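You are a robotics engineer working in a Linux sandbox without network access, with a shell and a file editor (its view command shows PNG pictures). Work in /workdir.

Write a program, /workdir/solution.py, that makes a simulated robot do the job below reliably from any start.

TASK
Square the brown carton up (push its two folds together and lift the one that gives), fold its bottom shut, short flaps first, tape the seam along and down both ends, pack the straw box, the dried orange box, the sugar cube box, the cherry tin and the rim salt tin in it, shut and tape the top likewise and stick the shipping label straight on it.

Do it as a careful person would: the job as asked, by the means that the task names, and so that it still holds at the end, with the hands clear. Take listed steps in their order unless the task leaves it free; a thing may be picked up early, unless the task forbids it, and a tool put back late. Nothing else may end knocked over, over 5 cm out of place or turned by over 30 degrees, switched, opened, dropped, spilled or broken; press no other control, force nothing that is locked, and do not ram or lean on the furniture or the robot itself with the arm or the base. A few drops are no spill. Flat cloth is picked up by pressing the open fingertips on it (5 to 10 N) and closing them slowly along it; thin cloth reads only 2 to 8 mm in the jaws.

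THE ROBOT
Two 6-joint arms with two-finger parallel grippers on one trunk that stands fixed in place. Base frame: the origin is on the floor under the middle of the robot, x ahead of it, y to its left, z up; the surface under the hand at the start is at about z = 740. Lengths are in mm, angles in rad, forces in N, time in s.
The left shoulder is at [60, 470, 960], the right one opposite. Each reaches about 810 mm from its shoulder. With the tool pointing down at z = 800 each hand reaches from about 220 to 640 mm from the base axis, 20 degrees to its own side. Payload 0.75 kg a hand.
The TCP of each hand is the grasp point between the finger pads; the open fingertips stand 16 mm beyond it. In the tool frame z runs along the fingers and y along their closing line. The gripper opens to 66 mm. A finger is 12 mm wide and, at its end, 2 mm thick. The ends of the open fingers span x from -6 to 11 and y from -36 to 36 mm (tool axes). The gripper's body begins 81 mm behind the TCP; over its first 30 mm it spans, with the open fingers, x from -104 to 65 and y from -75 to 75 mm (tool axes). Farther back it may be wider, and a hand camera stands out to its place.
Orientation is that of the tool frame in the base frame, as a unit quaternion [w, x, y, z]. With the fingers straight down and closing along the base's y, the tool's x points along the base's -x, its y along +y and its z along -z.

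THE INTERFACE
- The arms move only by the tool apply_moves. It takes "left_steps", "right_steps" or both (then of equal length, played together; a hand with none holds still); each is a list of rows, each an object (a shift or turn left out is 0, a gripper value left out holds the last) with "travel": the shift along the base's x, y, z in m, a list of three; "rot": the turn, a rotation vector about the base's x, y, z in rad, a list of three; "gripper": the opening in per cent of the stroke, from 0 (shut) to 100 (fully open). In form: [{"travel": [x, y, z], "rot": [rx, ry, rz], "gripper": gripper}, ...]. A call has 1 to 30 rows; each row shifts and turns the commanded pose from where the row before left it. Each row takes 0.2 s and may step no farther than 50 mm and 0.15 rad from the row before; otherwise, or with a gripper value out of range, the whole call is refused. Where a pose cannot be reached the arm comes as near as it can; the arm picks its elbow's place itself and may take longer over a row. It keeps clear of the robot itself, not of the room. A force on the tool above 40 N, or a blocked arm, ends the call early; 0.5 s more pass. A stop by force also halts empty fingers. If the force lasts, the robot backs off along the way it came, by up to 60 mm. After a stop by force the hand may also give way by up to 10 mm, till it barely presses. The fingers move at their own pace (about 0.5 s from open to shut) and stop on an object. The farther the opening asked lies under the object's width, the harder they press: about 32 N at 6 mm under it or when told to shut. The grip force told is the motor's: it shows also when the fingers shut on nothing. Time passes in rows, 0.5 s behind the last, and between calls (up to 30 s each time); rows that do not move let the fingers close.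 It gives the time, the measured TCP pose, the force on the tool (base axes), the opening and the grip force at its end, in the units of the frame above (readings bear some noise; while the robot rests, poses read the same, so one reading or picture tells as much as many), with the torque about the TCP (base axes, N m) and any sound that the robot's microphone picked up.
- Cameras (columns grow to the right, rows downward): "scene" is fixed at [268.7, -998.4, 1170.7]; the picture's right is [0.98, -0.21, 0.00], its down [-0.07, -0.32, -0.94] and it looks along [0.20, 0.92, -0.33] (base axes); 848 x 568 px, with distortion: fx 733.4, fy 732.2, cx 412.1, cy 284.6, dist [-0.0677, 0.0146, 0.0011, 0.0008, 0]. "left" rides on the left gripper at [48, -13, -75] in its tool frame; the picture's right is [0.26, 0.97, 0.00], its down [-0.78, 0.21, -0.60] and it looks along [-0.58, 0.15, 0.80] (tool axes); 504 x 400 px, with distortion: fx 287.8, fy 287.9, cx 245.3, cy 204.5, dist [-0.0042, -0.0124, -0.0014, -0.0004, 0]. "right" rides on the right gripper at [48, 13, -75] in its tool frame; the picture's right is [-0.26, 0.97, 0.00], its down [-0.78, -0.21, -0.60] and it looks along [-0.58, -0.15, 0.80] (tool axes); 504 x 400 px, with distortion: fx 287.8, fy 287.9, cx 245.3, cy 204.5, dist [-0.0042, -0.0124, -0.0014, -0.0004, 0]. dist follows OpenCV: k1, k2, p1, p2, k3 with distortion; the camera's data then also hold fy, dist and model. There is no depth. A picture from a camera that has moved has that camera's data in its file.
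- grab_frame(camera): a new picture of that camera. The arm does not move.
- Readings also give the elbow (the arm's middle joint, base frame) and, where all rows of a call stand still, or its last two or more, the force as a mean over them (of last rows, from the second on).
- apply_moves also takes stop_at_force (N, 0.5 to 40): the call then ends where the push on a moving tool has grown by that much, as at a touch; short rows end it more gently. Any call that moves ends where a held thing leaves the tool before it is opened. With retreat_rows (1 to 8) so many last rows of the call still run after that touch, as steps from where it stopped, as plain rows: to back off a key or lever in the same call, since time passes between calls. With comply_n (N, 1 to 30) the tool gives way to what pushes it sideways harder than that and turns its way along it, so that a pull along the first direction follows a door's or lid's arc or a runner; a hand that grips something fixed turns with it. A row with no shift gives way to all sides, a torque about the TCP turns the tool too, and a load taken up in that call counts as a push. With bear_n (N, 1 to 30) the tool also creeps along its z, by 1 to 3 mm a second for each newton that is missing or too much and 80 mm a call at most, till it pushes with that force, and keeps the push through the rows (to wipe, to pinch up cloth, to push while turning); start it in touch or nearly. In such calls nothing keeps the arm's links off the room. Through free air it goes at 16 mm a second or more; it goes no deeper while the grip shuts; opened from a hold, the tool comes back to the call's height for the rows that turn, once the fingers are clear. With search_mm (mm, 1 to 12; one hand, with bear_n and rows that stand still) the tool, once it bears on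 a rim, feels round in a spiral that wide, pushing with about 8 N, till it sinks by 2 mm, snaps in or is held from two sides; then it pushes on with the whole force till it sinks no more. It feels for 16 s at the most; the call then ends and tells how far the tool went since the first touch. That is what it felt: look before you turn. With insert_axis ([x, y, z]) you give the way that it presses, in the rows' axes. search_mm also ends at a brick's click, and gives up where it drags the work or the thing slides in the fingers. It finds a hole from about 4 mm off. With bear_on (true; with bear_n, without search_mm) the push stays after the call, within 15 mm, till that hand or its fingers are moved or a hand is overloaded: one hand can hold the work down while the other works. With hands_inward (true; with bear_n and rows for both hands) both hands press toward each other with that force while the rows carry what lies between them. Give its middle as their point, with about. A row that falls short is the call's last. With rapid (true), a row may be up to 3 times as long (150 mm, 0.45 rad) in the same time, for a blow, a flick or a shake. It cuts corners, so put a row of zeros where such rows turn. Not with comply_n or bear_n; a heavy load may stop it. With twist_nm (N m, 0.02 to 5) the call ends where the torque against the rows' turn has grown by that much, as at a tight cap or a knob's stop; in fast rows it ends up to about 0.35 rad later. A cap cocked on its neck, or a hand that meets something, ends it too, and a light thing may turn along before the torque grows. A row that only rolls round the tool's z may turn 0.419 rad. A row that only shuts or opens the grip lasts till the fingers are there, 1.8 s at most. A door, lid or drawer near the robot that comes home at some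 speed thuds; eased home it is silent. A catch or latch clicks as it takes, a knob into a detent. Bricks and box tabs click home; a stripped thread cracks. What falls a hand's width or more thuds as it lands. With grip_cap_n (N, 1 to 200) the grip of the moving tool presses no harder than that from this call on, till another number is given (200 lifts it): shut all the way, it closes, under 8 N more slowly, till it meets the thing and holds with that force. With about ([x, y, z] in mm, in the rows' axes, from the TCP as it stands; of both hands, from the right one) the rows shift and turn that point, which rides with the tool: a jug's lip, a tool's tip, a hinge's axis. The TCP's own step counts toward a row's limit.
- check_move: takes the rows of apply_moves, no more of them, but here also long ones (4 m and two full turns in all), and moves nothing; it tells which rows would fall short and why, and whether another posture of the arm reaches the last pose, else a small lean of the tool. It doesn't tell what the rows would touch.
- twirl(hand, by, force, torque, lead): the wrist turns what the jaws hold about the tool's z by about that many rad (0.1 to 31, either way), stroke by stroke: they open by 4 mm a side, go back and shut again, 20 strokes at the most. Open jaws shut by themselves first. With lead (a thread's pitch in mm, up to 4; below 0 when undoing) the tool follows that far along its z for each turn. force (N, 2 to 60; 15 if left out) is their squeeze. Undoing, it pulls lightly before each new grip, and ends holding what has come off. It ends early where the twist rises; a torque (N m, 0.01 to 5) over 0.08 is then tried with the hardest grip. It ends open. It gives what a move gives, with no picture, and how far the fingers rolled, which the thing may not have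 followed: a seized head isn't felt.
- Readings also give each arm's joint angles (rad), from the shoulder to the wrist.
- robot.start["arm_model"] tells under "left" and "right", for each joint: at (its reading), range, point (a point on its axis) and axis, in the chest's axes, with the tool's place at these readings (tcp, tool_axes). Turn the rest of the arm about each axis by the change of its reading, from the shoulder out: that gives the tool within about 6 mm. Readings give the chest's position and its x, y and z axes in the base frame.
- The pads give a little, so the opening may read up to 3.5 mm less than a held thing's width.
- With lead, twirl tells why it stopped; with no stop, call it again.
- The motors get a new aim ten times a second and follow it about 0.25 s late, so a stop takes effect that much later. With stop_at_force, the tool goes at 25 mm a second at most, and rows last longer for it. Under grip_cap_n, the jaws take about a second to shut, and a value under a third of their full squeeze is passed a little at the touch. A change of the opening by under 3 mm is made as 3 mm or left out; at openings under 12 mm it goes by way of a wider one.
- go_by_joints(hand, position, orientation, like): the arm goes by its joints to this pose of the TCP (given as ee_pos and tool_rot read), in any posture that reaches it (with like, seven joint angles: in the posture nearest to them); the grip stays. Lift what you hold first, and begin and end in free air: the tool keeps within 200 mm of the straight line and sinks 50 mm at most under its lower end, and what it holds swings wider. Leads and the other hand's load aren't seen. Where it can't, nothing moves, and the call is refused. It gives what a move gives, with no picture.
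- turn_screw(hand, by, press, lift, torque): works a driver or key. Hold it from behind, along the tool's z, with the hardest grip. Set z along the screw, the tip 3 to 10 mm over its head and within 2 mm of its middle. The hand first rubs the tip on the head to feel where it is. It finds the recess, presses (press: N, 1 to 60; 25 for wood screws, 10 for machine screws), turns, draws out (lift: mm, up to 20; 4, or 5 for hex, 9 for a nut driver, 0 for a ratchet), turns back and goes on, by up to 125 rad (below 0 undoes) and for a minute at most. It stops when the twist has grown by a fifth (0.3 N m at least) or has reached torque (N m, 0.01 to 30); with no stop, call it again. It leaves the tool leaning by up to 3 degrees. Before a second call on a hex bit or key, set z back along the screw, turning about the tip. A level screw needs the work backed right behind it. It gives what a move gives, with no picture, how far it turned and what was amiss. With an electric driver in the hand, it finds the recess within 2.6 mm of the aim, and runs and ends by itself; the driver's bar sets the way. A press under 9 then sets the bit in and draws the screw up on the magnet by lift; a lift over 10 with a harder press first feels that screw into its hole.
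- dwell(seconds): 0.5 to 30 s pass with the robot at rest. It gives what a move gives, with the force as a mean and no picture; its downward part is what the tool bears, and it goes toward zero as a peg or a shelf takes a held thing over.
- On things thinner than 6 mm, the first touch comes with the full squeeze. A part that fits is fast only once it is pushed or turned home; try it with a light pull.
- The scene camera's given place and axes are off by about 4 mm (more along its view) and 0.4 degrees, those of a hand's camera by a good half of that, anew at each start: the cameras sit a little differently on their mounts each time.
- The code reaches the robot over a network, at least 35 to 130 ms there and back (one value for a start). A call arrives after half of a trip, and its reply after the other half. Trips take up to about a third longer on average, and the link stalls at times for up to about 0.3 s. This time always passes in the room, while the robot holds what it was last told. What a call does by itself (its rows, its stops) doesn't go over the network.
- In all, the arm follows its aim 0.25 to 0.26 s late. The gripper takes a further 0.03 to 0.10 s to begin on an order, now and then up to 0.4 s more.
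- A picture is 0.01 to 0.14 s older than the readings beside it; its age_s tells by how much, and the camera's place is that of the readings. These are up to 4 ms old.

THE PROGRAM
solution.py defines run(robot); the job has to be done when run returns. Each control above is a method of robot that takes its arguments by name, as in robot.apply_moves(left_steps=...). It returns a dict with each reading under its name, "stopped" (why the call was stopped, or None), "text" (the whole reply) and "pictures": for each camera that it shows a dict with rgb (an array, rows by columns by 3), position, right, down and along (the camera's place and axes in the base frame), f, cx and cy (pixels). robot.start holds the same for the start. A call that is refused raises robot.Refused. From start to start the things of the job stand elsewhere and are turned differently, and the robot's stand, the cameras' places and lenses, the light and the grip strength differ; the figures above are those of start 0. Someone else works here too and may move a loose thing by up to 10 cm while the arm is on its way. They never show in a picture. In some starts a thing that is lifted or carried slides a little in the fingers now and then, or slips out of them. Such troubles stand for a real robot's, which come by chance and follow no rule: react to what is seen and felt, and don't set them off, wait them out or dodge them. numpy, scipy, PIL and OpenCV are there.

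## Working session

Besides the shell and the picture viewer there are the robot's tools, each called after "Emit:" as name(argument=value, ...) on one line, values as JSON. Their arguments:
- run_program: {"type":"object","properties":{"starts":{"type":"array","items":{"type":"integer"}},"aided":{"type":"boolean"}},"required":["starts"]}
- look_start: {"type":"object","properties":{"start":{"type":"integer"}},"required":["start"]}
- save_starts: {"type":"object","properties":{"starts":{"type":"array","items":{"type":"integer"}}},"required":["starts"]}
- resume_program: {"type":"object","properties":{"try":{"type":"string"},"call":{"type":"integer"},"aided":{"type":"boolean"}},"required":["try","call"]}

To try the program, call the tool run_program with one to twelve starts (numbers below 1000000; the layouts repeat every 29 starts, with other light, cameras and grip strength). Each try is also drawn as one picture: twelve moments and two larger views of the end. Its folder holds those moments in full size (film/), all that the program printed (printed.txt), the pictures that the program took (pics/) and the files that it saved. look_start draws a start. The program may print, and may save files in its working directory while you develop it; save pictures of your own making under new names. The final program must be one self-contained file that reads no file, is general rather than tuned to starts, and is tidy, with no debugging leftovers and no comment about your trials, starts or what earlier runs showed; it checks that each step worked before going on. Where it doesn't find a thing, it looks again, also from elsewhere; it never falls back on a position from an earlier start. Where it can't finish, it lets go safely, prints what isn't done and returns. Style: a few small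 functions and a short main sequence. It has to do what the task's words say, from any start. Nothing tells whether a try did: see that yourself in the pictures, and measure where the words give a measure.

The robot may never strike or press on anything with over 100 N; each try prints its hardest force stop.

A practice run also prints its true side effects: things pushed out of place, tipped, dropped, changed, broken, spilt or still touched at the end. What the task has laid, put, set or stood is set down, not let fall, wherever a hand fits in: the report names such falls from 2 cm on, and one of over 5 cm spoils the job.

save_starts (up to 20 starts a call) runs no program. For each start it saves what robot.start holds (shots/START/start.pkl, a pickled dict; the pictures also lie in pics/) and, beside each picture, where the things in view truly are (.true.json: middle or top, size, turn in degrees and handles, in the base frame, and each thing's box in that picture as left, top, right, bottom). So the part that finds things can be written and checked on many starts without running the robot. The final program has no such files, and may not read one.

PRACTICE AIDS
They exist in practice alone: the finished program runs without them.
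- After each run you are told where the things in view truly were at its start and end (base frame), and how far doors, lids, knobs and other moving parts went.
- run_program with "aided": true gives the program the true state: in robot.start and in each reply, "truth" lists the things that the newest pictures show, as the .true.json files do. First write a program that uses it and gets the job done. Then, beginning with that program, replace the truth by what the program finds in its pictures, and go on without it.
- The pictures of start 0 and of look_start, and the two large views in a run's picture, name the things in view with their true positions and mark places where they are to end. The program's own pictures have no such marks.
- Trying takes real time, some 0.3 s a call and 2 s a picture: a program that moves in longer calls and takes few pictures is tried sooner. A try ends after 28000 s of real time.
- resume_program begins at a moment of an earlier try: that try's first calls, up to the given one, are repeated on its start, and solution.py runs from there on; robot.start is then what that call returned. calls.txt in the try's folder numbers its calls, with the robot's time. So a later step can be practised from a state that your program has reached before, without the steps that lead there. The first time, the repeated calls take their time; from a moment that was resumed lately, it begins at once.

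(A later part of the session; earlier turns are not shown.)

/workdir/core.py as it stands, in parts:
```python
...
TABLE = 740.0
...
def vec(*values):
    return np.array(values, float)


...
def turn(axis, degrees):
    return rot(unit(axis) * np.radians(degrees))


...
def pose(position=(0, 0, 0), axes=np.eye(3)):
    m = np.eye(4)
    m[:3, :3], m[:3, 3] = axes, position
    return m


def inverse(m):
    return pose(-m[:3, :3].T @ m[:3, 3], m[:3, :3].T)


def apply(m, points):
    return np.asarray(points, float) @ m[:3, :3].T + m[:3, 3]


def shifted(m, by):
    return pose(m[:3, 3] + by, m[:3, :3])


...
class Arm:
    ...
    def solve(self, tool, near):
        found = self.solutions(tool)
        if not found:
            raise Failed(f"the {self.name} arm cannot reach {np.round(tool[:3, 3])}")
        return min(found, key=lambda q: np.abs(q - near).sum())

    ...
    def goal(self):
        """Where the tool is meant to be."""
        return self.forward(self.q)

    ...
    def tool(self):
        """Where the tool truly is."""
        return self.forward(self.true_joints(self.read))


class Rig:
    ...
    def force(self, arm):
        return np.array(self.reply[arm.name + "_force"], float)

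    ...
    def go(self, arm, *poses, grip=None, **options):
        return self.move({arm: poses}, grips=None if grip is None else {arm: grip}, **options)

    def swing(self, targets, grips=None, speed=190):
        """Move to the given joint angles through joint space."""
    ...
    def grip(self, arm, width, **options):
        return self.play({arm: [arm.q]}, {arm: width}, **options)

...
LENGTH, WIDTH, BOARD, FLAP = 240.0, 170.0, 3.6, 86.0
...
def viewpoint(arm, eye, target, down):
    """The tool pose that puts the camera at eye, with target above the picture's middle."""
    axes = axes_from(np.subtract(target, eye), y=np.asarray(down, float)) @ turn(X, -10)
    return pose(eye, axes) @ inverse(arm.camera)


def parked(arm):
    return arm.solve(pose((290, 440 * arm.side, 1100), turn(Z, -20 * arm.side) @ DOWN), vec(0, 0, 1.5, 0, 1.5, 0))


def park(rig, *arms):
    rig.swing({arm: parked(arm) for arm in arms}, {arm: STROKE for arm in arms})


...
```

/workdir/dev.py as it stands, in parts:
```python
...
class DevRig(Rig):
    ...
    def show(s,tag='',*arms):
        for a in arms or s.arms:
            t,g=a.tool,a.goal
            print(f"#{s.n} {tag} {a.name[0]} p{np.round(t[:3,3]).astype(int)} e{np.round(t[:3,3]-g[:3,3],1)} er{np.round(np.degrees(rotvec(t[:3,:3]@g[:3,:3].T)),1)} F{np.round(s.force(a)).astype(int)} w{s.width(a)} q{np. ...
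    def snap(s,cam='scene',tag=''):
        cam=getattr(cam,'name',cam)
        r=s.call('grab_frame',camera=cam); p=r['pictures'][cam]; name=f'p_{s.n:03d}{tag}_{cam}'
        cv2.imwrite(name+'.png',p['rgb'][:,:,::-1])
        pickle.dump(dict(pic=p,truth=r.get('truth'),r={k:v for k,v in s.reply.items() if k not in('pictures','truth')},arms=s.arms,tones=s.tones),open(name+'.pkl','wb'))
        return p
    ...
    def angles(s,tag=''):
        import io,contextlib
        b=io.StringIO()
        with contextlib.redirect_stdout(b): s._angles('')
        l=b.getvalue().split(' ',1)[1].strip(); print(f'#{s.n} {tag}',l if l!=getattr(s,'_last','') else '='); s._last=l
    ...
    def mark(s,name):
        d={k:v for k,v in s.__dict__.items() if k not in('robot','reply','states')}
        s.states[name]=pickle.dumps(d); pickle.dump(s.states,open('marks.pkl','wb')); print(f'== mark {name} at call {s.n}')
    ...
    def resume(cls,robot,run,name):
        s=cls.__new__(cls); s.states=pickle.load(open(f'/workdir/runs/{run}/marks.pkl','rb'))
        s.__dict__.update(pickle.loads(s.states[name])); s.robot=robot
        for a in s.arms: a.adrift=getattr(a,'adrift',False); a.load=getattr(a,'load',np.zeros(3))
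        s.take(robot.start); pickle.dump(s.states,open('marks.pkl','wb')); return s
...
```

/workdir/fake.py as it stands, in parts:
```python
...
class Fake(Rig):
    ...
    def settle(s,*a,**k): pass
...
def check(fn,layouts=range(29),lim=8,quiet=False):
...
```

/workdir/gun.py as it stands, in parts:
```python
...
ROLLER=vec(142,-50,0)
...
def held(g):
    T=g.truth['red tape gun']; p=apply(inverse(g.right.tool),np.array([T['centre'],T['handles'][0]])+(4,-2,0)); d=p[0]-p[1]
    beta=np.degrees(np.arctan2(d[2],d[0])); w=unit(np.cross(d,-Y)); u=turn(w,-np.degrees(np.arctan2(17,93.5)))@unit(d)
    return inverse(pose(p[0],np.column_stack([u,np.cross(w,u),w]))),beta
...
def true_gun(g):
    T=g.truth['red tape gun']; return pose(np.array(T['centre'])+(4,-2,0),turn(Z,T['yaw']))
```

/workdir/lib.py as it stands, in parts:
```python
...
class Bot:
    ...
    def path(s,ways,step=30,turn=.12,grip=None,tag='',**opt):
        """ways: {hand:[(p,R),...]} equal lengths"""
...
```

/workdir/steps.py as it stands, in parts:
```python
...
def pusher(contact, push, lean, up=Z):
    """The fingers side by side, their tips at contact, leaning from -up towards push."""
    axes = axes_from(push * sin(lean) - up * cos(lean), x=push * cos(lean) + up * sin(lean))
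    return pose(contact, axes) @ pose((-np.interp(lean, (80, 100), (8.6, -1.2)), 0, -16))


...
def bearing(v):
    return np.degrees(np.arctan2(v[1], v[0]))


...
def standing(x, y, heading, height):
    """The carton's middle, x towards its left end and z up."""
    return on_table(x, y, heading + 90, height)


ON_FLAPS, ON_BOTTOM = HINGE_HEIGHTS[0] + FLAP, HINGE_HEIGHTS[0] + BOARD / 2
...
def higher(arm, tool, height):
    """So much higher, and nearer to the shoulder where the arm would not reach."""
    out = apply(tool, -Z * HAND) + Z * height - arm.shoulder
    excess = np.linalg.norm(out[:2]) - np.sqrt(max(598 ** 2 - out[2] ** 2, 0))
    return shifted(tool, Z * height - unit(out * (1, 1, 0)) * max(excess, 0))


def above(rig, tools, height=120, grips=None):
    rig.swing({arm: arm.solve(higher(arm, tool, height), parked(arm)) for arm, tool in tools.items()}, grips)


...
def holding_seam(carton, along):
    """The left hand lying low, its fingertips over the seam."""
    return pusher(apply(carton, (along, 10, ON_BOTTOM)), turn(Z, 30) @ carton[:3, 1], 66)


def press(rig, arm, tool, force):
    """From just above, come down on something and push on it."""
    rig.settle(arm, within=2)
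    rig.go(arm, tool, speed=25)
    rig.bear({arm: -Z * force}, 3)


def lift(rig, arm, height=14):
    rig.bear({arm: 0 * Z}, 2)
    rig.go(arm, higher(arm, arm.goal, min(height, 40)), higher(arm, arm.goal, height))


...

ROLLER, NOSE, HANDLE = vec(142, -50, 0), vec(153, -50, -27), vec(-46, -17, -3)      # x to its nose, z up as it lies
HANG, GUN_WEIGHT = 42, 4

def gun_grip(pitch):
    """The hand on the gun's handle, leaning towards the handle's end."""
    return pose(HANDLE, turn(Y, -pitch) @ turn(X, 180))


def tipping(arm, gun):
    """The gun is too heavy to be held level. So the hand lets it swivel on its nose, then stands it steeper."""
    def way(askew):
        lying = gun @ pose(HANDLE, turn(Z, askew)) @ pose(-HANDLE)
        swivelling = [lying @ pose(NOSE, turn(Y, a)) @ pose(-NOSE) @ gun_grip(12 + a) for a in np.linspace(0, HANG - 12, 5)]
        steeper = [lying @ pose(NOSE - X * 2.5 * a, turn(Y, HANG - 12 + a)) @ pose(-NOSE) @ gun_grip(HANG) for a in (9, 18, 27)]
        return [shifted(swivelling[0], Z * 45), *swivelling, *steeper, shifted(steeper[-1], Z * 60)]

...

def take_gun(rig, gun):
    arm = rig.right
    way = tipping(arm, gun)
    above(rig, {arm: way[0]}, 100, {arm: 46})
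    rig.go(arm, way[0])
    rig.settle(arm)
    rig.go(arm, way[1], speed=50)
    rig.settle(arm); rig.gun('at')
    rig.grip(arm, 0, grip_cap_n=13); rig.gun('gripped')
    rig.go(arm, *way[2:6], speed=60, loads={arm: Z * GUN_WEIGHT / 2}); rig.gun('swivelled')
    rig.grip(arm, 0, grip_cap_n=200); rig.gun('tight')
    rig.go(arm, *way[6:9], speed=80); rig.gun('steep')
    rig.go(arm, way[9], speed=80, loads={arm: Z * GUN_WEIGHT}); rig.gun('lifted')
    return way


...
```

View /workdir/v/m.png

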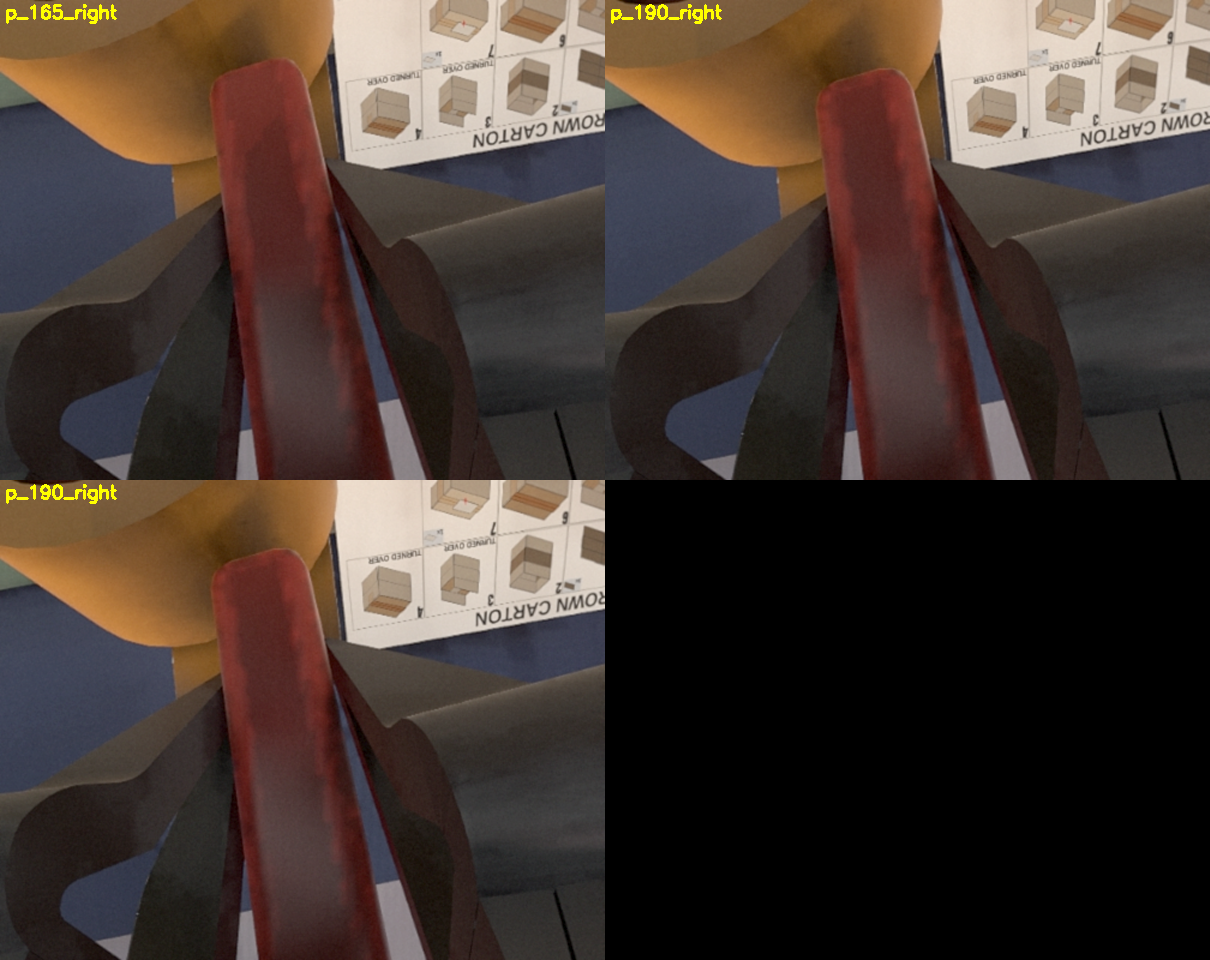

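```bash
cd /workdir; python - <<'E'
s=open('steps.py').read()
i=s.index("def take_gun(rig, gun):")
s=s[:i]+'''def turning_round(arm, tool):
    """The poses that take the gun, as it was picked up, high over the table and round until it hangs."""
    spin = np.sign(arm.solve(tool, parked(arm))[5])
    start = bearing(tool[:3, 1]) + 90
    return [higher(arm, tool, 70)] + [
        pose((400, -420, 1080), turn(Z, start + (57 + 180 * spin - start) * t) @ turn(Y, 60 + 30 * t) @ gun_grip(HANG)[:3, :3])
        for t in np.linspace(0.1, 1, 10)]


def take_gun(rig, gun):
    arm = rig.right
    way = tipping(arm, gun)
    way += turning_round(arm, way[-1])
    above(rig, {arm: way[0]}, 100, {arm: 46})
    rig.go(arm, way[0])
    rig.settle(arm)
    rig.go(arm, way[1], speed=50)
    rig.settle(arm)
    rig.grip(arm, 0, grip_cap_n=13); rig.gun('gripped')
    rig.go(arm, *way[2:6], speed=60, loads={arm: Z * GUN_WEIGHT / 2})
    rig.grip(arm, 0, grip_cap_n=200); rig.gun('tight')
    rig.go(arm, *way[6:10], speed=80, loads={arm: Z * GUN_WEIGHT}); rig.gun('lifted')
    rig.go(arm, *way[10:]); rig.gun('hanging')
    return way


def put_gun_back(rig, way):
    arm = rig.right
    rig.go(arm, *way[:8:-1]); rig.gun('back')
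    rig.go(arm, *(shifted(tool, Z * 18) for tool in way[8:5:-1]), way[5], speed=80); rig.gun('nose down')
    rig.grip(arm, 0, grip_cap_n=13)
    rig.go(arm, *way[4:1:-1], shifted(way[1], Z * 2), speed=50, loads={arm: 0 * Z}); rig.gun('lying')
    rig.grip(arm, 46, grip_cap_n=200)
    rig.go(arm, way[0], higher(arm, way[0], 100)); rig.gun('let go')


END = LENGTH / 2 + BOARD + 12      # the roller's middle when it is on an end wall


def taping(carton, grip, along, down, lean):
    """The hand that has the roller so far along the seam and down from the top, and the handle leaning ahead."""
    axes = turn(Y, lean) @ np.column_stack([-Z, -X, Y])
    return carton @ pose((along, 0, ON_BOTTOM - down), axes) @ pose(-ROLLER) @ grip


def tape_seam(rig, carton, grip):
    """Up the right end, along the seam and down the left end, where the blade cuts the tape."""
    left, right = rig.arms
    ahead = carton[:3, 0]

    def roll(stages, push=0 * Z, speed=50):
        rig.go(right, *(taping(carton, grip, *stage) for stage in stages), speed=speed, loads={right: push + Z * GUN_WEIGHT})
        rig.tp(carton, stages[-1])

    roll([(-END - 20, -70, 12), (-END - 18, 55, 8)], speed=120)
    rig.settle(right)
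    roll([(-END, 55, 8)], speed=30)
    roll([(-END, 55, 8)] * 4, ahead * 11)
    roll([(-END, 8, 8)], ahead * 11)
    roll([(-END, -12, 8), (-END + 12, -18, 8), (-108, -15, 10)])
    roll([(-108, -12, 10)] * 3, -Z * 8)
    roll([(-60, -12, 18)], -Z * 8)
    lift(rig, left)
    aside = shifted(holding_seam(carton, 20), carton[:3, 1] * -65)
    rig.go(left, shifted(aside, Z * 14))
    press(rig, left, aside, 12)
    roll([(0, -12, 28), (110, -12, 52)], -Z * 8, 60)
    roll([(END - 8, -15, 54), (END + 2, -6, 55), (END + 1, 16, 55)])
    roll([(END, 16, 55)] * 4, -ahead * 11)
    roll([(END, 68, 55)], -ahead * 11)
    roll([(END, 68, 45), (END + 2, 68, 36)], -ahead * 11)
    roll([(END + 25, 68, 42), (END + 25, -30, 40), (80, -70, 25)], speed=100)
'''
s=s.replace('''    return pusher(apply(carton, (along, 10, ON_BOTTOM)), turn(Z, 30) @ carton[:3, 1], 66)''','''    return pusher(apply(carton, (along, 10, ON_BOTTOM + 4)), turn(Z, 30) @ carton[:3, 1], 66)''')
open('steps.py','w').write(s)
E
cat >> gun.py <<'E'
def _tp(g,C,stage):
    R=g.right; h,b=held(g); G=inverse(C)@R.tool@inverse(h); r=apply(G,ROLLER); u=G[:3,0]; F=g.force(R)@C[:3,:3]
    e=(R.tool[:3,3]-R.goal[:3,3])@C[:3,:3]
    print(f'#{g.n} to {np.round(stage).astype(int)} beta {b:.0f} roller {r[0]:.0f} {ON_BOTTOM-r[2]:.0f} across {r[1]:.0f} psi {np.degrees(np.arctan2(-u[0],-u[2])):.0f} F {F[0]:.0f} {F[2]:.0f} e {np.round(e)}',end=' '); g.angles()
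DevRig.tp=_tp
E
cat > solution.py <<'E'
import sys; sys.path.insert(0,'/workdir')
from gun import *
def run(robot):
    g=DevRig.resume(robot,'066_start0','long'); L,R=g.arms; C=standing(430,-51,57,ON_FLAPS-.8)
    g.show('',L); g.swing({R:parked(R)},{R:50}); g.show('',L); g.snap(); g.angles()
    way=take_gun(g,true_gun(g)); g.mem['way']=way; g.snap(R); g.show('',L); g.angles(); g.mark('gun')
    H,_=held(g)
    tape_seam(g,C,H); g.snap(R); g.mark('taped')
    put_gun_back(g,way); lift(g,L,100); c=apply(C,(124,0,20))
    g.swing({L:L.solve(viewpoint(L,c+C[:3,0]*130+Z*150+vec(40,60,0),c,-Z),parked(L))},{L:66}); g.snap(L); park(g,L,R); g.snap(); g.angles(); g.mark('done')
E
```

```text
(no output)
```

Emit:
resume_program(try="066_start0", call=148, aided=true)

```text
start 0: the program crashed; ended at 327 s after 13 calls; force stops 0; side effects: kit carton back bottom is still touched; kit carton front bottom is still touched; kit gun is still touched; picture: runs/078_start0/film.png
truly, at the start (base frame, mm): brown carton middle [475.0, 35.0, 742.0], turned -90.0 degrees; straw box middle [310.0, 156.0, 753.0], turned -89.0 degrees; brown carton inside top [430.0, 35.0, 828.0], turned -90.0 degrees; dried orange box middle [402.0, 339.0, 757.0], turned -90.0 degrees; sugar cube box middle [507.0, 465.0, 755.0], turned -127.0 degrees; cherry tin middle [587.0, 300.0, 760.0], turned 159.0 degrees; rim salt tin middle [646.0, 207.0, 754.0], turned -94.0 degrees; shipping label middle [565.0, -505.0, 815.0], turned -90.0 degrees; brown carton left bottom flap middle [385.0, 70.0, 749.0], turned to 0.0 degrees (shut 90.0, open 0.0); brown carton left wall middle [475.0, 70.0, 749.0], turned to 2.0 degrees (shut 90.0, open 0.0); brown carton front bottom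 flap middle [381.0, 35.0, 742.0], turned to 0.0 degrees (shut 90.0, open 0.0); brown carton back bottom flap middle [381.0, -135.0, 752.0], turned to 0.0 degrees (shut 90.0, open 0.0); brown carton right bottom flap middle [385.0, -170.0, 745.0], turned to -0.0 degrees (shut 90.0, open 0.0); brown carton left top flap middle [565.0, 70.0, 749.0], turned to 0.0 degrees (shut 90.0, open 0.0); brown carton back wall middle [475.0, -135.0, 752.0], turned to 178.0 degrees (shut 90.0, open 0.0); brown carton front top flap middle [569.0, 35.0, 742.0], turned to 0.0 degrees (shut 90.0, open 0.0)
truly, at the end (base frame, mm): brown carton middle [376.0, -121.0, 876.0], turned -33.0 degrees; brown carton inside top [423.0, -48.0, 921.0], turned -33.0 degrees; shipping label middle [565.0, -505.0, 815.0], turned -90.0 degrees; brown carton left bottom flap middle [359.0, -9.0, 923.0], turned to 90.0 degrees (shut 90.0, open 0.0); brown carton front bottom flap middle [399.0, -85.0, 927.0], turned to 90.3 degrees (shut 90.0, open 0.0); brown carton back bottom flap middle [452.0, -15.0, 927.0], turned to 90.1 degrees (shut 90.0, open 0.0); red tape gun middle [409.0, -431.0, 1028.0], turned 55.0 degrees; brown carton left wall middle [323.0, 16.0, 876.0], turned to 87.7 degrees (shut 90.0, open 0.0); brown carton right bottom flap middle [493.0, -91.0, 923.0], turned to 90.2 degrees (shut 90.0, open 0.0); brown carton left top flap middle [323.0, 16.0, 786.0], turned to -0.0 degrees (shut 90.0, open 0.0); brown carton front top flap middle [378.0, -119.0, 783.0], turned to 3.9 degrees (shut 90.0, open 0.0); brown carton right wall middle [528.0, -116.0, 876.0], turned to 87.7 degrees (shut 90.0, open 0.0); brown carton right top flap middle [528.0, -116.0, 786.0], turned to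 0.0 degrees (shut 90.0, open 0.0); label feeder middle [591.0, -505.0, 777.0], turned -90.0 degrees
truly, parts that move: brown carton left bottom flap turns from 90 (shut) to 0 (open) degrees: 0 at the start, 0 to 90 on the way, 90 at the end; brown carton left wall turns from 90 (shut) to 0 (open) degrees: 2 at the start, 2 to 87.7 on the way, 87.7 at the end; brown carton front bottom flap turns from 90 (shut) to 0 (open) degrees: 0 at the start, 0 to 90.3 on the way, 90.3 at the end; brown carton back bottom flap turns from 90 (shut) to 0 (open) degrees: 0 at the start, 0 to 90.1 on the way, 90.1 at the end; brown carton right bottom flap turns from 90 (shut) to 0 (open) degrees: -0 at the start, -0 to 90.2 on the way, 90.2 at the end; brown carton left top flap turns from 90 (shut) to 0 (open) degrees: 0 at the start, 0 to 0 on the way, -0 at the end; brown carton back wall turns from 90 (shut) to 0 (open) degrees: 178 at the start, 178 to 178 on the way, 178 at the end; brown carton front top flap turns from 90 (shut) to 0 (open) degrees: 0 at the start, 0 to 4.2 on the way, 3.9 at the end

#149  l p[385 -18 937] e[-0.4 -2.   8.6] er[-1.5  0.2  0.8] F[ 2 -2 23] w0.0 q[0.7 0.5 1.7 1.7 0.8 1.1]
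#150  front [376.0, -122.0, 876.0] -33.0 90 in [423.0, -48.0, 921.0] -33.0 kB=90 fB=90 fT=4 lB=90 lw=87.7 rB=90 rw=87.7
#155 gripped gun [514.0, -368.0, 769.0] 0.0 0 740.0 grip at [-45.9 -14.5  -3.6] beta 12.3 w 24.8 F 12.3 e [-1.  1. -1.] [-0.14  0.5  -2.6 ] 
#157 tight gun [555.0, -379.0, 841.0] -7.0 30 736.0 grip at [-51.3 -15.7  -5.4] beta 42.2 w 22.2 F 30.7 e [-1.  1. -1.] [-0.05  0.83 -2.74] 
#158 lifted gun [544.0, -376.0, 941.0] -6.0 60 791.0 grip at [-51.6 -16.4  -5.9] beta 45.3 w 21.8 F 29.7 e [-1.  3.  0.] [ 0.14  1.81 -2.87] 
#160 hanging gun [409.0, -431.0, 1028.0] 55.0 95 872.0 grip at [-53.5 -15.6  -6.2] beta 47.2 w 21.8 F 29.2 e [-0. -3.  2.] [ 0.9   1.27 -1.53] 
#161  l p[385 -18 937] e[-0.4 -2.   8.6] er[-1.5  0.2  0.8] F[ 2 -1 24] w0.0 q[0.7 0.5 1.7 1.7 0.8 1.1]
#161  front [376.0, -121.0, 876.0] -33.0 90 in [423.0, -48.0, 921.0] -33.0 kB=90 fB=90 fT=4 lB=90 lw=87.7 rB=90 rw=87.7
== mark gun at call 161
Traceback (most recent call last):
  File "solution.py", line 8, in run
    tape_seam(g,C,H); g.snap(R); g.mark('taped')
    ~~~~~~~~~^^^^^^^
  File "/workdir/steps.py", line 372, in tape_seam
    roll([(-END - 20, -70, 12), (-END - 18, 55, 8)], speed=120)
    ~~~~^^^^^^^^^^^^^^^^^^^^^^^^^^^^^^^^^^^^^^^^^^^^^^^^^^^^^^^
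  File "/workdir/steps.py", line 369, in roll
    rig.go(right, *(taping(carton, grip, *stage) for stage in stages), speed=speed, loads={right: push + Z * GUN_WEIGHT})
    ~~~~~~^^^^^^^^^^^^^^^^^^^^^^^^^^^^^^^^^^^^^^^^^^^^^^^^^^^^^^^^^^^^^^^^^^^^^^^^^^^^^^^^^^^^^^^^^^^^^^^^^^^^^^^^^^^^^^^
  File "/workdir/core.py", line 267, in go
    return self.move({arm: poses}, grips=None if grip is None else {arm: grip}, **options)
           ~~~~~~~~~^^^^^^^^^^^^^^^^^^^^^^^^^^^^^^^^^^^^^^^^^^^^^^^^^^^^^^^^^^^^^^^^^^^^^^
  File "/workdir/core.py", line 263, in move
    tracks[arm].append(arm.solve(between(start, end, (i + 1) / count), tracks[arm][-1]))
                       ~~~~~~~~~^^^^^^^^^^^^^^^^^^^^^^^^^^^^^^^^^^^^^^^^^^^^^^^^^^^^^^^
  File "/workdir/core.py", line 145, in solve
    raise Failed(f"the {self.name} arm cannot reach {np.round(tool[:3, 3])}")
core.Failed: the right arm cannot reach [ 558. -127. 1197.]
```

```bash
cd /workdir; python - <<'E'
s=open('steps.py').read()
s=s.replace("vec(153, -50, -27), vec(-46, -17, -3)","vec(153, -50, -27), vec(-44, -17, -12)")
s=s.replace("return pose(HANDLE, turn(Y, -pitch) @ turn(X, 180))","return pose(HANDLE, turn(Y, -pitch) @ turn(X, 180)) @ pose(-Z * 10)")
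s=s.replace("HANG, GUN_WEIGHT = 42, 4","HANG, GUN_WEIGHT = 39, 4")
s=s.replace("for a in (9, 18, 27)]","for a in (11, 22, 33)]")
s=s.replace('''    roll([(-END - 20, -70, 12), (-END - 18, 55, 8)], speed=120)
''','''    hanging, clear = right.goal, min(55, carton[2, 3] + ON_BOTTOM - TABLE - 135)
    rig.go(right, shifted(taping(carton, grip, -END - 25, clear, 14), carton[:3, 1] * 140))
    roll([(-END - 22, clear, 14), (-END - 16, 55, 10)], speed=120)
''')
s=s.replace('''    roll([(-END, 55, 8)], speed=30)
    roll([(-END, 55, 8)] * 4, ahead * 11)
    roll([(-END, 8, 8)], ahead * 11)
    roll([(-END, -12, 8), (-END + 12, -18, 8), (-108, -15, 10)])
    roll([(-108, -12, 10)] * 3, -Z * 8)
    roll([(-60, -12, 18)], -Z * 8)''','''    roll([(-END, 55, 10)], speed=30)
    roll([(-END, 55, 10)] * 4, ahead * 11)
    roll([(-END, 8, 12)], ahead * 11)
    roll([(-END, -12, 14), (-END + 12, -18, 15), (-108, -15, 16)])
    roll([(-108, -12, 16)] * 3, -Z * 8)
    roll([(-60, -12, 20)], -Z * 8)''')
s=s.replace('''    roll([(END + 25, 68, 42), (END + 25, -30, 40), (80, -70, 25)], speed=100)
''','''    roll([(END + 22, 68, 42), (END + 20, -35, 38)], speed=100)
    rig.go(right, shifted(hanging, Z * (right.goal[2, 3] + 45 - hanging[2, 3])))
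''')
open('steps.py','w').write(s)
E
cat > t8.py <<'E'
from fake import *
from gun import *
Fake.gun=Fake.tp=lambda *a:None
def f(g):
    C=standing(430,-51,57,ON_FLAPS); g.left.q=g.left.solve(holding_seam(C,50),g.left.q)
    g.tag='take'; way=take_gun(g,g.G); g.tag='tape'; tape_seam(g,C,gun_grip(BETA)); g.tag='back'; put_gun_back(g,way)
for BETA in (35,44,52): print(BETA); check(f,[0])
E
python t8.py
```

```text
35
   FAIL@take:the right arm  0 
   r-handle@take 0:-10 
44
   FAIL@take:the right arm  0 
   r-handle@take 0:-10 
52
   FAIL@take:the right arm  0 
   r-handle@take 0:-10 
```

Emit:
resume_program(try="066_start0", call=148, aided=true)

```text
start 0: the program crashed; ended at 317 s after 9 calls; force stops 0; side effects: kit carton back bottom is still touched; kit carton front bottom is still touched; kit gun is still touched; picture: runs/079_start0/film.png
truly, at the start (base frame, mm): brown carton middle [475.0, 35.0, 742.0], turned -90.0 degrees; straw box middle [310.0, 156.0, 753.0], turned -89.0 degrees; brown carton inside top [430.0, 35.0, 828.0], turned -90.0 degrees; dried orange box middle [402.0, 339.0, 757.0], turned -90.0 degrees; sugar cube box middle [507.0, 465.0, 755.0], turned -127.0 degrees; cherry tin middle [587.0, 300.0, 760.0], turned 159.0 degrees; rim salt tin middle [646.0, 207.0, 754.0], turned -94.0 degrees; shipping label middle [565.0, -505.0, 815.0], turned -90.0 degrees; brown carton left bottom flap middle [385.0, 70.0, 749.0], turned to 0.0 degrees (shut 90.0, open 0.0); brown carton left wall middle [475.0, 70.0, 749.0], turned to 2.0 degrees (shut 90.0, open 0.0); brown carton front bottom flap middle [381.0, 35.0, 742.0], turned to 0.0 degrees (shut 90.0, open 0.0); brown carton back bottom flap middle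 [381.0, -135.0, 752.0], turned to 0.0 degrees (shut 90.0, open 0.0); brown carton right bottom flap middle [385.0, -170.0, 745.0], turned to -0.0 degrees (shut 90.0, open 0.0); brown carton left top flap middle [565.0, 70.0, 749.0], turned to 0.0 degrees (shut 90.0, open 0.0); brown carton back wall middle [475.0, -135.0, 752.0], turned to 178.0 degrees (shut 90.0, open 0.0); brown carton front top flap middle [569.0, 35.0, 742.0], turned to 0.0 degrees (shut 90.0, open 0.0)
truly, at the end (base frame, mm): brown carton middle [376.0, -121.0, 876.0], turned -33.0 degrees; brown carton inside top [423.0, -48.0, 921.0], turned -33.0 degrees; rim salt tin middle [646.0, 207.0, 754.0], turned -94.0 degrees; shipping label middle [565.0, -505.0, 815.0], turned -90.0 degrees; brown carton left bottom flap middle [359.0, -9.0, 923.0], turned to 90.0 degrees (shut 90.0, open 0.0); brown carton front bottom flap middle [399.0, -85.0, 927.0], turned to 90.3 degrees (shut 90.0, open 0.0); brown carton back bottom flap middle [452.0, -15.0, 927.0], turned to 90.1 degrees (shut 90.0, open 0.0); red tape gun middle [528.0, -376.0, 948.0], turned -8.0 degrees; brown carton left wall middle [323.0, 16.0, 876.0], turned to 87.7 degrees (shut 90.0, open 0.0); brown carton right bottom flap middle [493.0, -91.0, 923.0], turned to 90.2 degrees (shut 90.0, open 0.0); brown carton left top flap middle [323.0, 16.0, 786.0], turned to -0.0 degrees (shut 90.0, open 0.0); brown carton front top flap middle [378.0, -119.0, 783.0], turned to 4.0 degrees (shut 90.0, open 0.0); brown carton right wall middle [528.0, -116.0, 876.0], turned to 87.7 degrees (shut 90.0, open 0.0); brown carton right top flap middle [528.0, -116.0, 786.0], turned to 0.0 degrees (shut 90.0, open 0.0); label feeder middle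 [591.0, -505.0, 777.0], turned -90.0 degrees
truly, parts that move: brown carton left bottom flap turns from 90 (shut) to 0 (open) degrees: 0 at the start, 0 to 90 on the way, 90 at the end; brown carton left wall turns from 90 (shut) to 0 (open) degrees: 2 at the start, 2 to 87.7 on the way, 87.7 at the end; brown carton front bottom flap turns from 90 (shut) to 0 (open) degrees: 0 at the start, 0 to 90.3 on the way, 90.3 at the end; brown carton back bottom flap turns from 90 (shut) to 0 (open) degrees: 0 at the start, 0 to 90.1 on the way, 90.1 at the end; brown carton right bottom flap turns from 90 (shut) to 0 (open) degrees: -0 at the start, -0 to 90.2 on the way, 90.2 at the end; brown carton left top flap turns from 90 (shut) to 0 (open) degrees: 0 at the start, 0 to 0 on the way, -0 at the end; brown carton back wall turns from 90 (shut) to 0 (open) degrees: 178 at the start, 178 to 178 on the way, 178 at the end; brown carton front top flap turns from 90 (shut) to 0 (open) degrees: 0 at the start, 0 to 4.2 on the way, 4 at the end
#148  l p[385 -18 938] e[-0.  -2.4  9.3] er[-1.6  0.1  0.8] F[ 3 -2 25] w0.0 q[0.7 0.5 1.7 1.7 0.8 1.1]
#149  l p[385 -18 937] e[-0.4 -2.   8.6] er[-1.5  0.2  0.8] F[ 2 -1 23] w0.0 q[0.7 0.5 1.7 1.7 0.8 1.1]
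#150  front [376.0, -122.0, 876.0] -33.0 90 in [423.0, -48.0, 921.0] -33.0 kB=90 fB=90 fT=4 lB=90 lw=87.7 rB=90 rw=87.7
#154 gripped gun [514.0, -366.0, 769.0] 0.0 0 740.0 grip at [-45.9 -15.6  -3.9] beta 12.0 w 24.4 F 11.9 e [-1.  1. -2.] [-0.13  0.51 -2.62] 
#156 tight gun [545.0, -376.0, 836.0] -5.0 28 736.0 grip at [-50.2 -14.8  -4.4] beta 39.3 w 22.2 F 31.0 e [-0.  2.  0.] [-0.06  0.8  -2.72] 
#157 lifted gun [528.0, -376.0, 948.0] -8.0 67 794.0 grip at [-49.8 -16.3  -4.7] beta 45.5 w 21.8 F 28.5 e [-2.  1.  2.] [ 0.17  1.95 -2.85] 
Traceback (most recent call last):
  File "solution.py", line 6, in run
    way=take_gun(g,true_gun(g)); g.mem['way']=way; g.snap(R); g.show('',L); g.angles(); g.mark('gun')
  File "/workdir/steps.py", line 340, in take_gun
    rig.go(arm, *way[10:]); rig.gun('hanging')
    ~~~~~~^^^^^^^^^^^^^^^^
  File "/workdir/core.py", line 267, in go
    return self.move({arm: poses}, grips=None if grip is None else {arm: grip}, **options)
           ~~~~~~~~~^^^^^^^^^^^^^^^^^^^^^^^^^^^^^^^^^^^^^^^^^^^^^^^^^^^^^^^^^^^^^^^^^^^^^^
  File "/workdir/core.py", line 263, in move
    tracks[arm].append(arm.solve(between(start, end, (i + 1) / count), tracks[arm][-1]))
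                       ~~~~~~~~~^^^^^^^^^^^^^^^^^^^^^^^^^^^^^^^^^^^^^^^^^^^^^^^^^^^^^^^
  File "/workdir/core.py", line 145, in solve
    raise Failed(f"the {self.name} arm cannot reach {np.round(tool[:3, 3])}")
core.Failed: the right arm cannot reach [ 508. -391. 1036.]
```

```bash
cd /workdir; python - <<'E'
s=open('steps.py').read()
s=s.replace("HANG, GUN_WEIGHT = 39, 4","HANG, GUN_WEIGHT = 40, 4")
s=s.replace("for a in (11, 22, 33)]","for a in (9, 18, 26)]")
s=s.replace("turn(Y, 60 + 30 * t)","turn(Y, 52 + 38 * t)")
s=s.replace("    return [higher(arm, tool, 70)] + [","    return [shifted(tool, Z * 45)] + [")
open('steps.py','w').write(s)
E
python t8.py
```

```text
35
   r-handle@take 0:-10 
44
   r-handle@take 0:-10 
52
   r-jointstep@tape 0:8 
   r-handle@take 0:-10 
```

Emit:
resume_program(try="066_start0", call=148, aided=true)

```text
start 0: the program ran to its end; ended at 406 s after 54 calls; force stops 0; side effects: none; picture: runs/080_start0/film.png
truly, at the start (base frame, mm): brown carton middle [475.0, 35.0, 742.0], turned -90.0 degrees; straw box middle [310.0, 156.0, 753.0], turned -89.0 degrees; brown carton inside top [430.0, 35.0, 828.0], turned -90.0 degrees; dried orange box middle [402.0, 339.0, 757.0], turned -90.0 degrees; sugar cube box middle [507.0, 465.0, 755.0], turned -127.0 degrees; cherry tin middle [587.0, 300.0, 760.0], turned 159.0 degrees; rim salt tin middle [646.0, 207.0, 754.0], turned -94.0 degrees; shipping label middle [565.0, -505.0, 815.0], turned -90.0 degrees; brown carton left bottom flap middle [385.0, 70.0, 749.0], turned to 0.0 degrees (shut 90.0, open 0.0); brown carton left wall middle [475.0, 70.0, 749.0], turned to 2.0 degrees (shut 90.0, open 0.0); brown carton front bottom flap middle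 [381.0, 35.0, 742.0], turned to 0.0 degrees (shut 90.0, open 0.0); brown carton back bottom flap middle [381.0, -135.0, 752.0], turned to 0.0 degrees (shut 90.0, open 0.0); brown carton right bottom flap middle [385.0, -170.0, 745.0], turned to -0.0 degrees (shut 90.0, open 0.0); brown carton left top flap middle [565.0, 70.0, 749.0], turned to 0.0 degrees (shut 90.0, open 0.0); brown carton back wall middle [475.0, -135.0, 752.0], turned to 178.0 degrees (shut 90.0, open 0.0); brown carton front top flap middle [569.0, 35.0, 742.0], turned to 0.0 degrees (shut 90.0, open 0.0)
truly, at the end (base frame, mm): brown carton middle [378.0, -119.0, 876.0], turned -33.0 degrees; straw box middle [310.0, 156.0, 753.0], turned -89.0 degrees; brown carton inside top [424.0, -46.0, 921.0], turned -33.0 degrees; rim salt tin middle [646.0, 207.0, 754.0], turned -94.0 degrees; shipping label middle [565.0, -505.0, 815.0], turned -90.0 degrees; brown carton front bottom flap middle [401.0, -83.0, 927.0], turned to 90.1 degrees (shut 90.0, open 0.0); red tape gun middle [521.0, -371.0, 769.0], turned -6.0 degrees; brown carton right bottom flap middle [494.0, -89.0, 923.0], turned to 90.0 degrees (shut 90.0, open 0.0)
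truly, parts that move: brown carton left bottom flap turns from 90 (shut) to 0 (open) degrees: 0 at the start, 0 to 90.1 on the way, 90 at the end; brown carton left wall turns from 90 (shut) to 0 (open) degrees: 2 at the start, 2 to 87.7 on the way, 87.7 at the end; brown carton front bottom flap turns from 90 (shut) to 0 (open) degrees: 0 at the start, 0 to 90.3 on the way, 90.1 at the end; brown carton back bottom flap turns from 90 (shut) to 0 (open) degrees: 0 at the start, 0 to 90.3 on the way, 90.3 at the end; brown carton right bottom flap turns from 90 (shut) to 0 (open) degrees: -0 at the start, -0 to 90.2 on the way, 90 at the end; brown carton left top flap turns from 90 (shut) to 0 (open) degrees: 0 at the start, 0 to 0 on the way, -0 at the end; brown carton back wall turns from 90 (shut) to 0 (open) degrees: 178 at the start, 92.3 to 178 on the way, 92.3 at the end; brown carton front top flap turns from 90 (shut) to 0 (open) degrees: 0 at the start, 0 to 4.2 on the way, 2 at the end
0.7 0.5 1.7 1.7 0.8 1.1]
#165  front [376.0, -121.0, 876.0] -33.0 90 in [423.0, -48.0, 921.0] -33.0 kB=90 fB=90 fT=4 lB=90 lw=87.7 rB=90 rw=87.7
== mark gun at call 165
#167 to [-152   55   10] beta 47 roller -150 51 across 2 psi 10 F 7 -10 e [2. 2. 4.] #167  =
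#171 to [-136   55   10] beta 47 roller -136 56 across 2 psi 10 F -9 -1 e [-1. -0. -2.] #171  =
#172 to [-136   55   10] beta 47 roller -137 57 across 2 psi 13 F -10 -3 e [ 9. -3. -3.] #172  =
  #173 >> ['heard: rip']
#173 to [-136    8   12] beta 47 roller -136 6 across 0 psi 15 F -3 -11 e [10. -3.  1.] #173  =
#174 to [-108  -15   16] beta 47 roller -107 -14 across 1 psi 16 F -5 3 e [ 1. -0. -1.] #174  =
  #175 >> ['heard: rip']
#175 to [-108  -12   16] beta 47 roller -108 -11 across 4 psi 16 F -2 6 e [ 1.  2. -0.] #175  =
  #176 >> ['heard: rip']
#176 to [-60 -12  20] beta 47 roller -66 -11 across 5 psi 21 F -3 9 e [-1.  1. -2.] #176  =
  #182 >> ['heard: rip, rip, rip, rip, rip']
#182 to [110 -12  52] beta 47 roller 105 -10 across 6 psi 54 F -9 -3 e [ 1.  1. -7.] #182  front [377.0, -120.0, 876.0] -33.0 90 in [424.0, -47.0, 921.0] -33.0 kB=90 fB=90 fT=3 lB=90 lw=87.7 rB=90 rw=87.7
#183 to [137  16  55] beta 47 roller 141 18 across 2 psi 54 F 2 -1 e [3. 1. 1.] #183  =
  #184 >> ['heard: rip']
#184 to [136  16  55] beta 48 roller 135 26 across 0 psi 52 F 6 -5 e [-7. -1. -2.] #184  =
  #185 >> ['heard: rip']
#185 to [136  68  55] beta 48 roller 135 71 across 1 psi 51 F 7 1 e [-9. -1.  6.] #185  =
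#186 to [138  68  36] beta 46 roller 147 67 across -0 psi 31 F 15 1 e [-4. -0.  9.] #186  front [378.0, -119.0, 876.0] -33.0 90 in [424.0, -46.0, 921.0] -33.0 kB=90 fB=90 fT=2 lB=90 lw=87.7 rB=90 rw=87.7
#187 to [156 -35  38] beta 47 roller 169 -28 across 3 psi 33 F -9 -11 e [2. 2. 0.] #187  =
  #188 >> ['heard: snap']
== mark taped at call 189
#191 back gun [530.0, -374.0, 945.0] -9.0 62 796.0 grip at [-52.1 -16.2  -4.1] beta 49.2 w 21.8 F 28.8 e [-2.  3.  9.] [ 0.13  1.75 -2.87] 
#192 nose down gun [550.0, -371.0, 846.0] -7.0 34 736.0 grip at [-52.5 -15.8  -3.2] beta 47.4 w 21.8 F 29.1 e [ 4.  7. 15.] [-0.05  0.81 -2.74] 
#194 lying gun [521.0, -371.0, 769.0] -6.0 0 740.0 grip at [-49.2 -15.5   2.5] beta 12.8 w 22.6 F 12.3 e [1. 2. 3.] [-0.13  0.51 -2.62] 
#196 let go gun [521.0, -371.0, 769.0] -6.0 0 740.0 grip at [-50.8 -15.8 141.5] beta 12.2 w 45.5 F 0.0 e [-1.  1. -1.] [-0.05  0.92 -2.7 ] 
#202  front [378.0, -119.0, 876.0] -33.0 90 in [424.0, -46.0, 921.0] -33.0 fB=90 rB=90
== mark done at call 202
```

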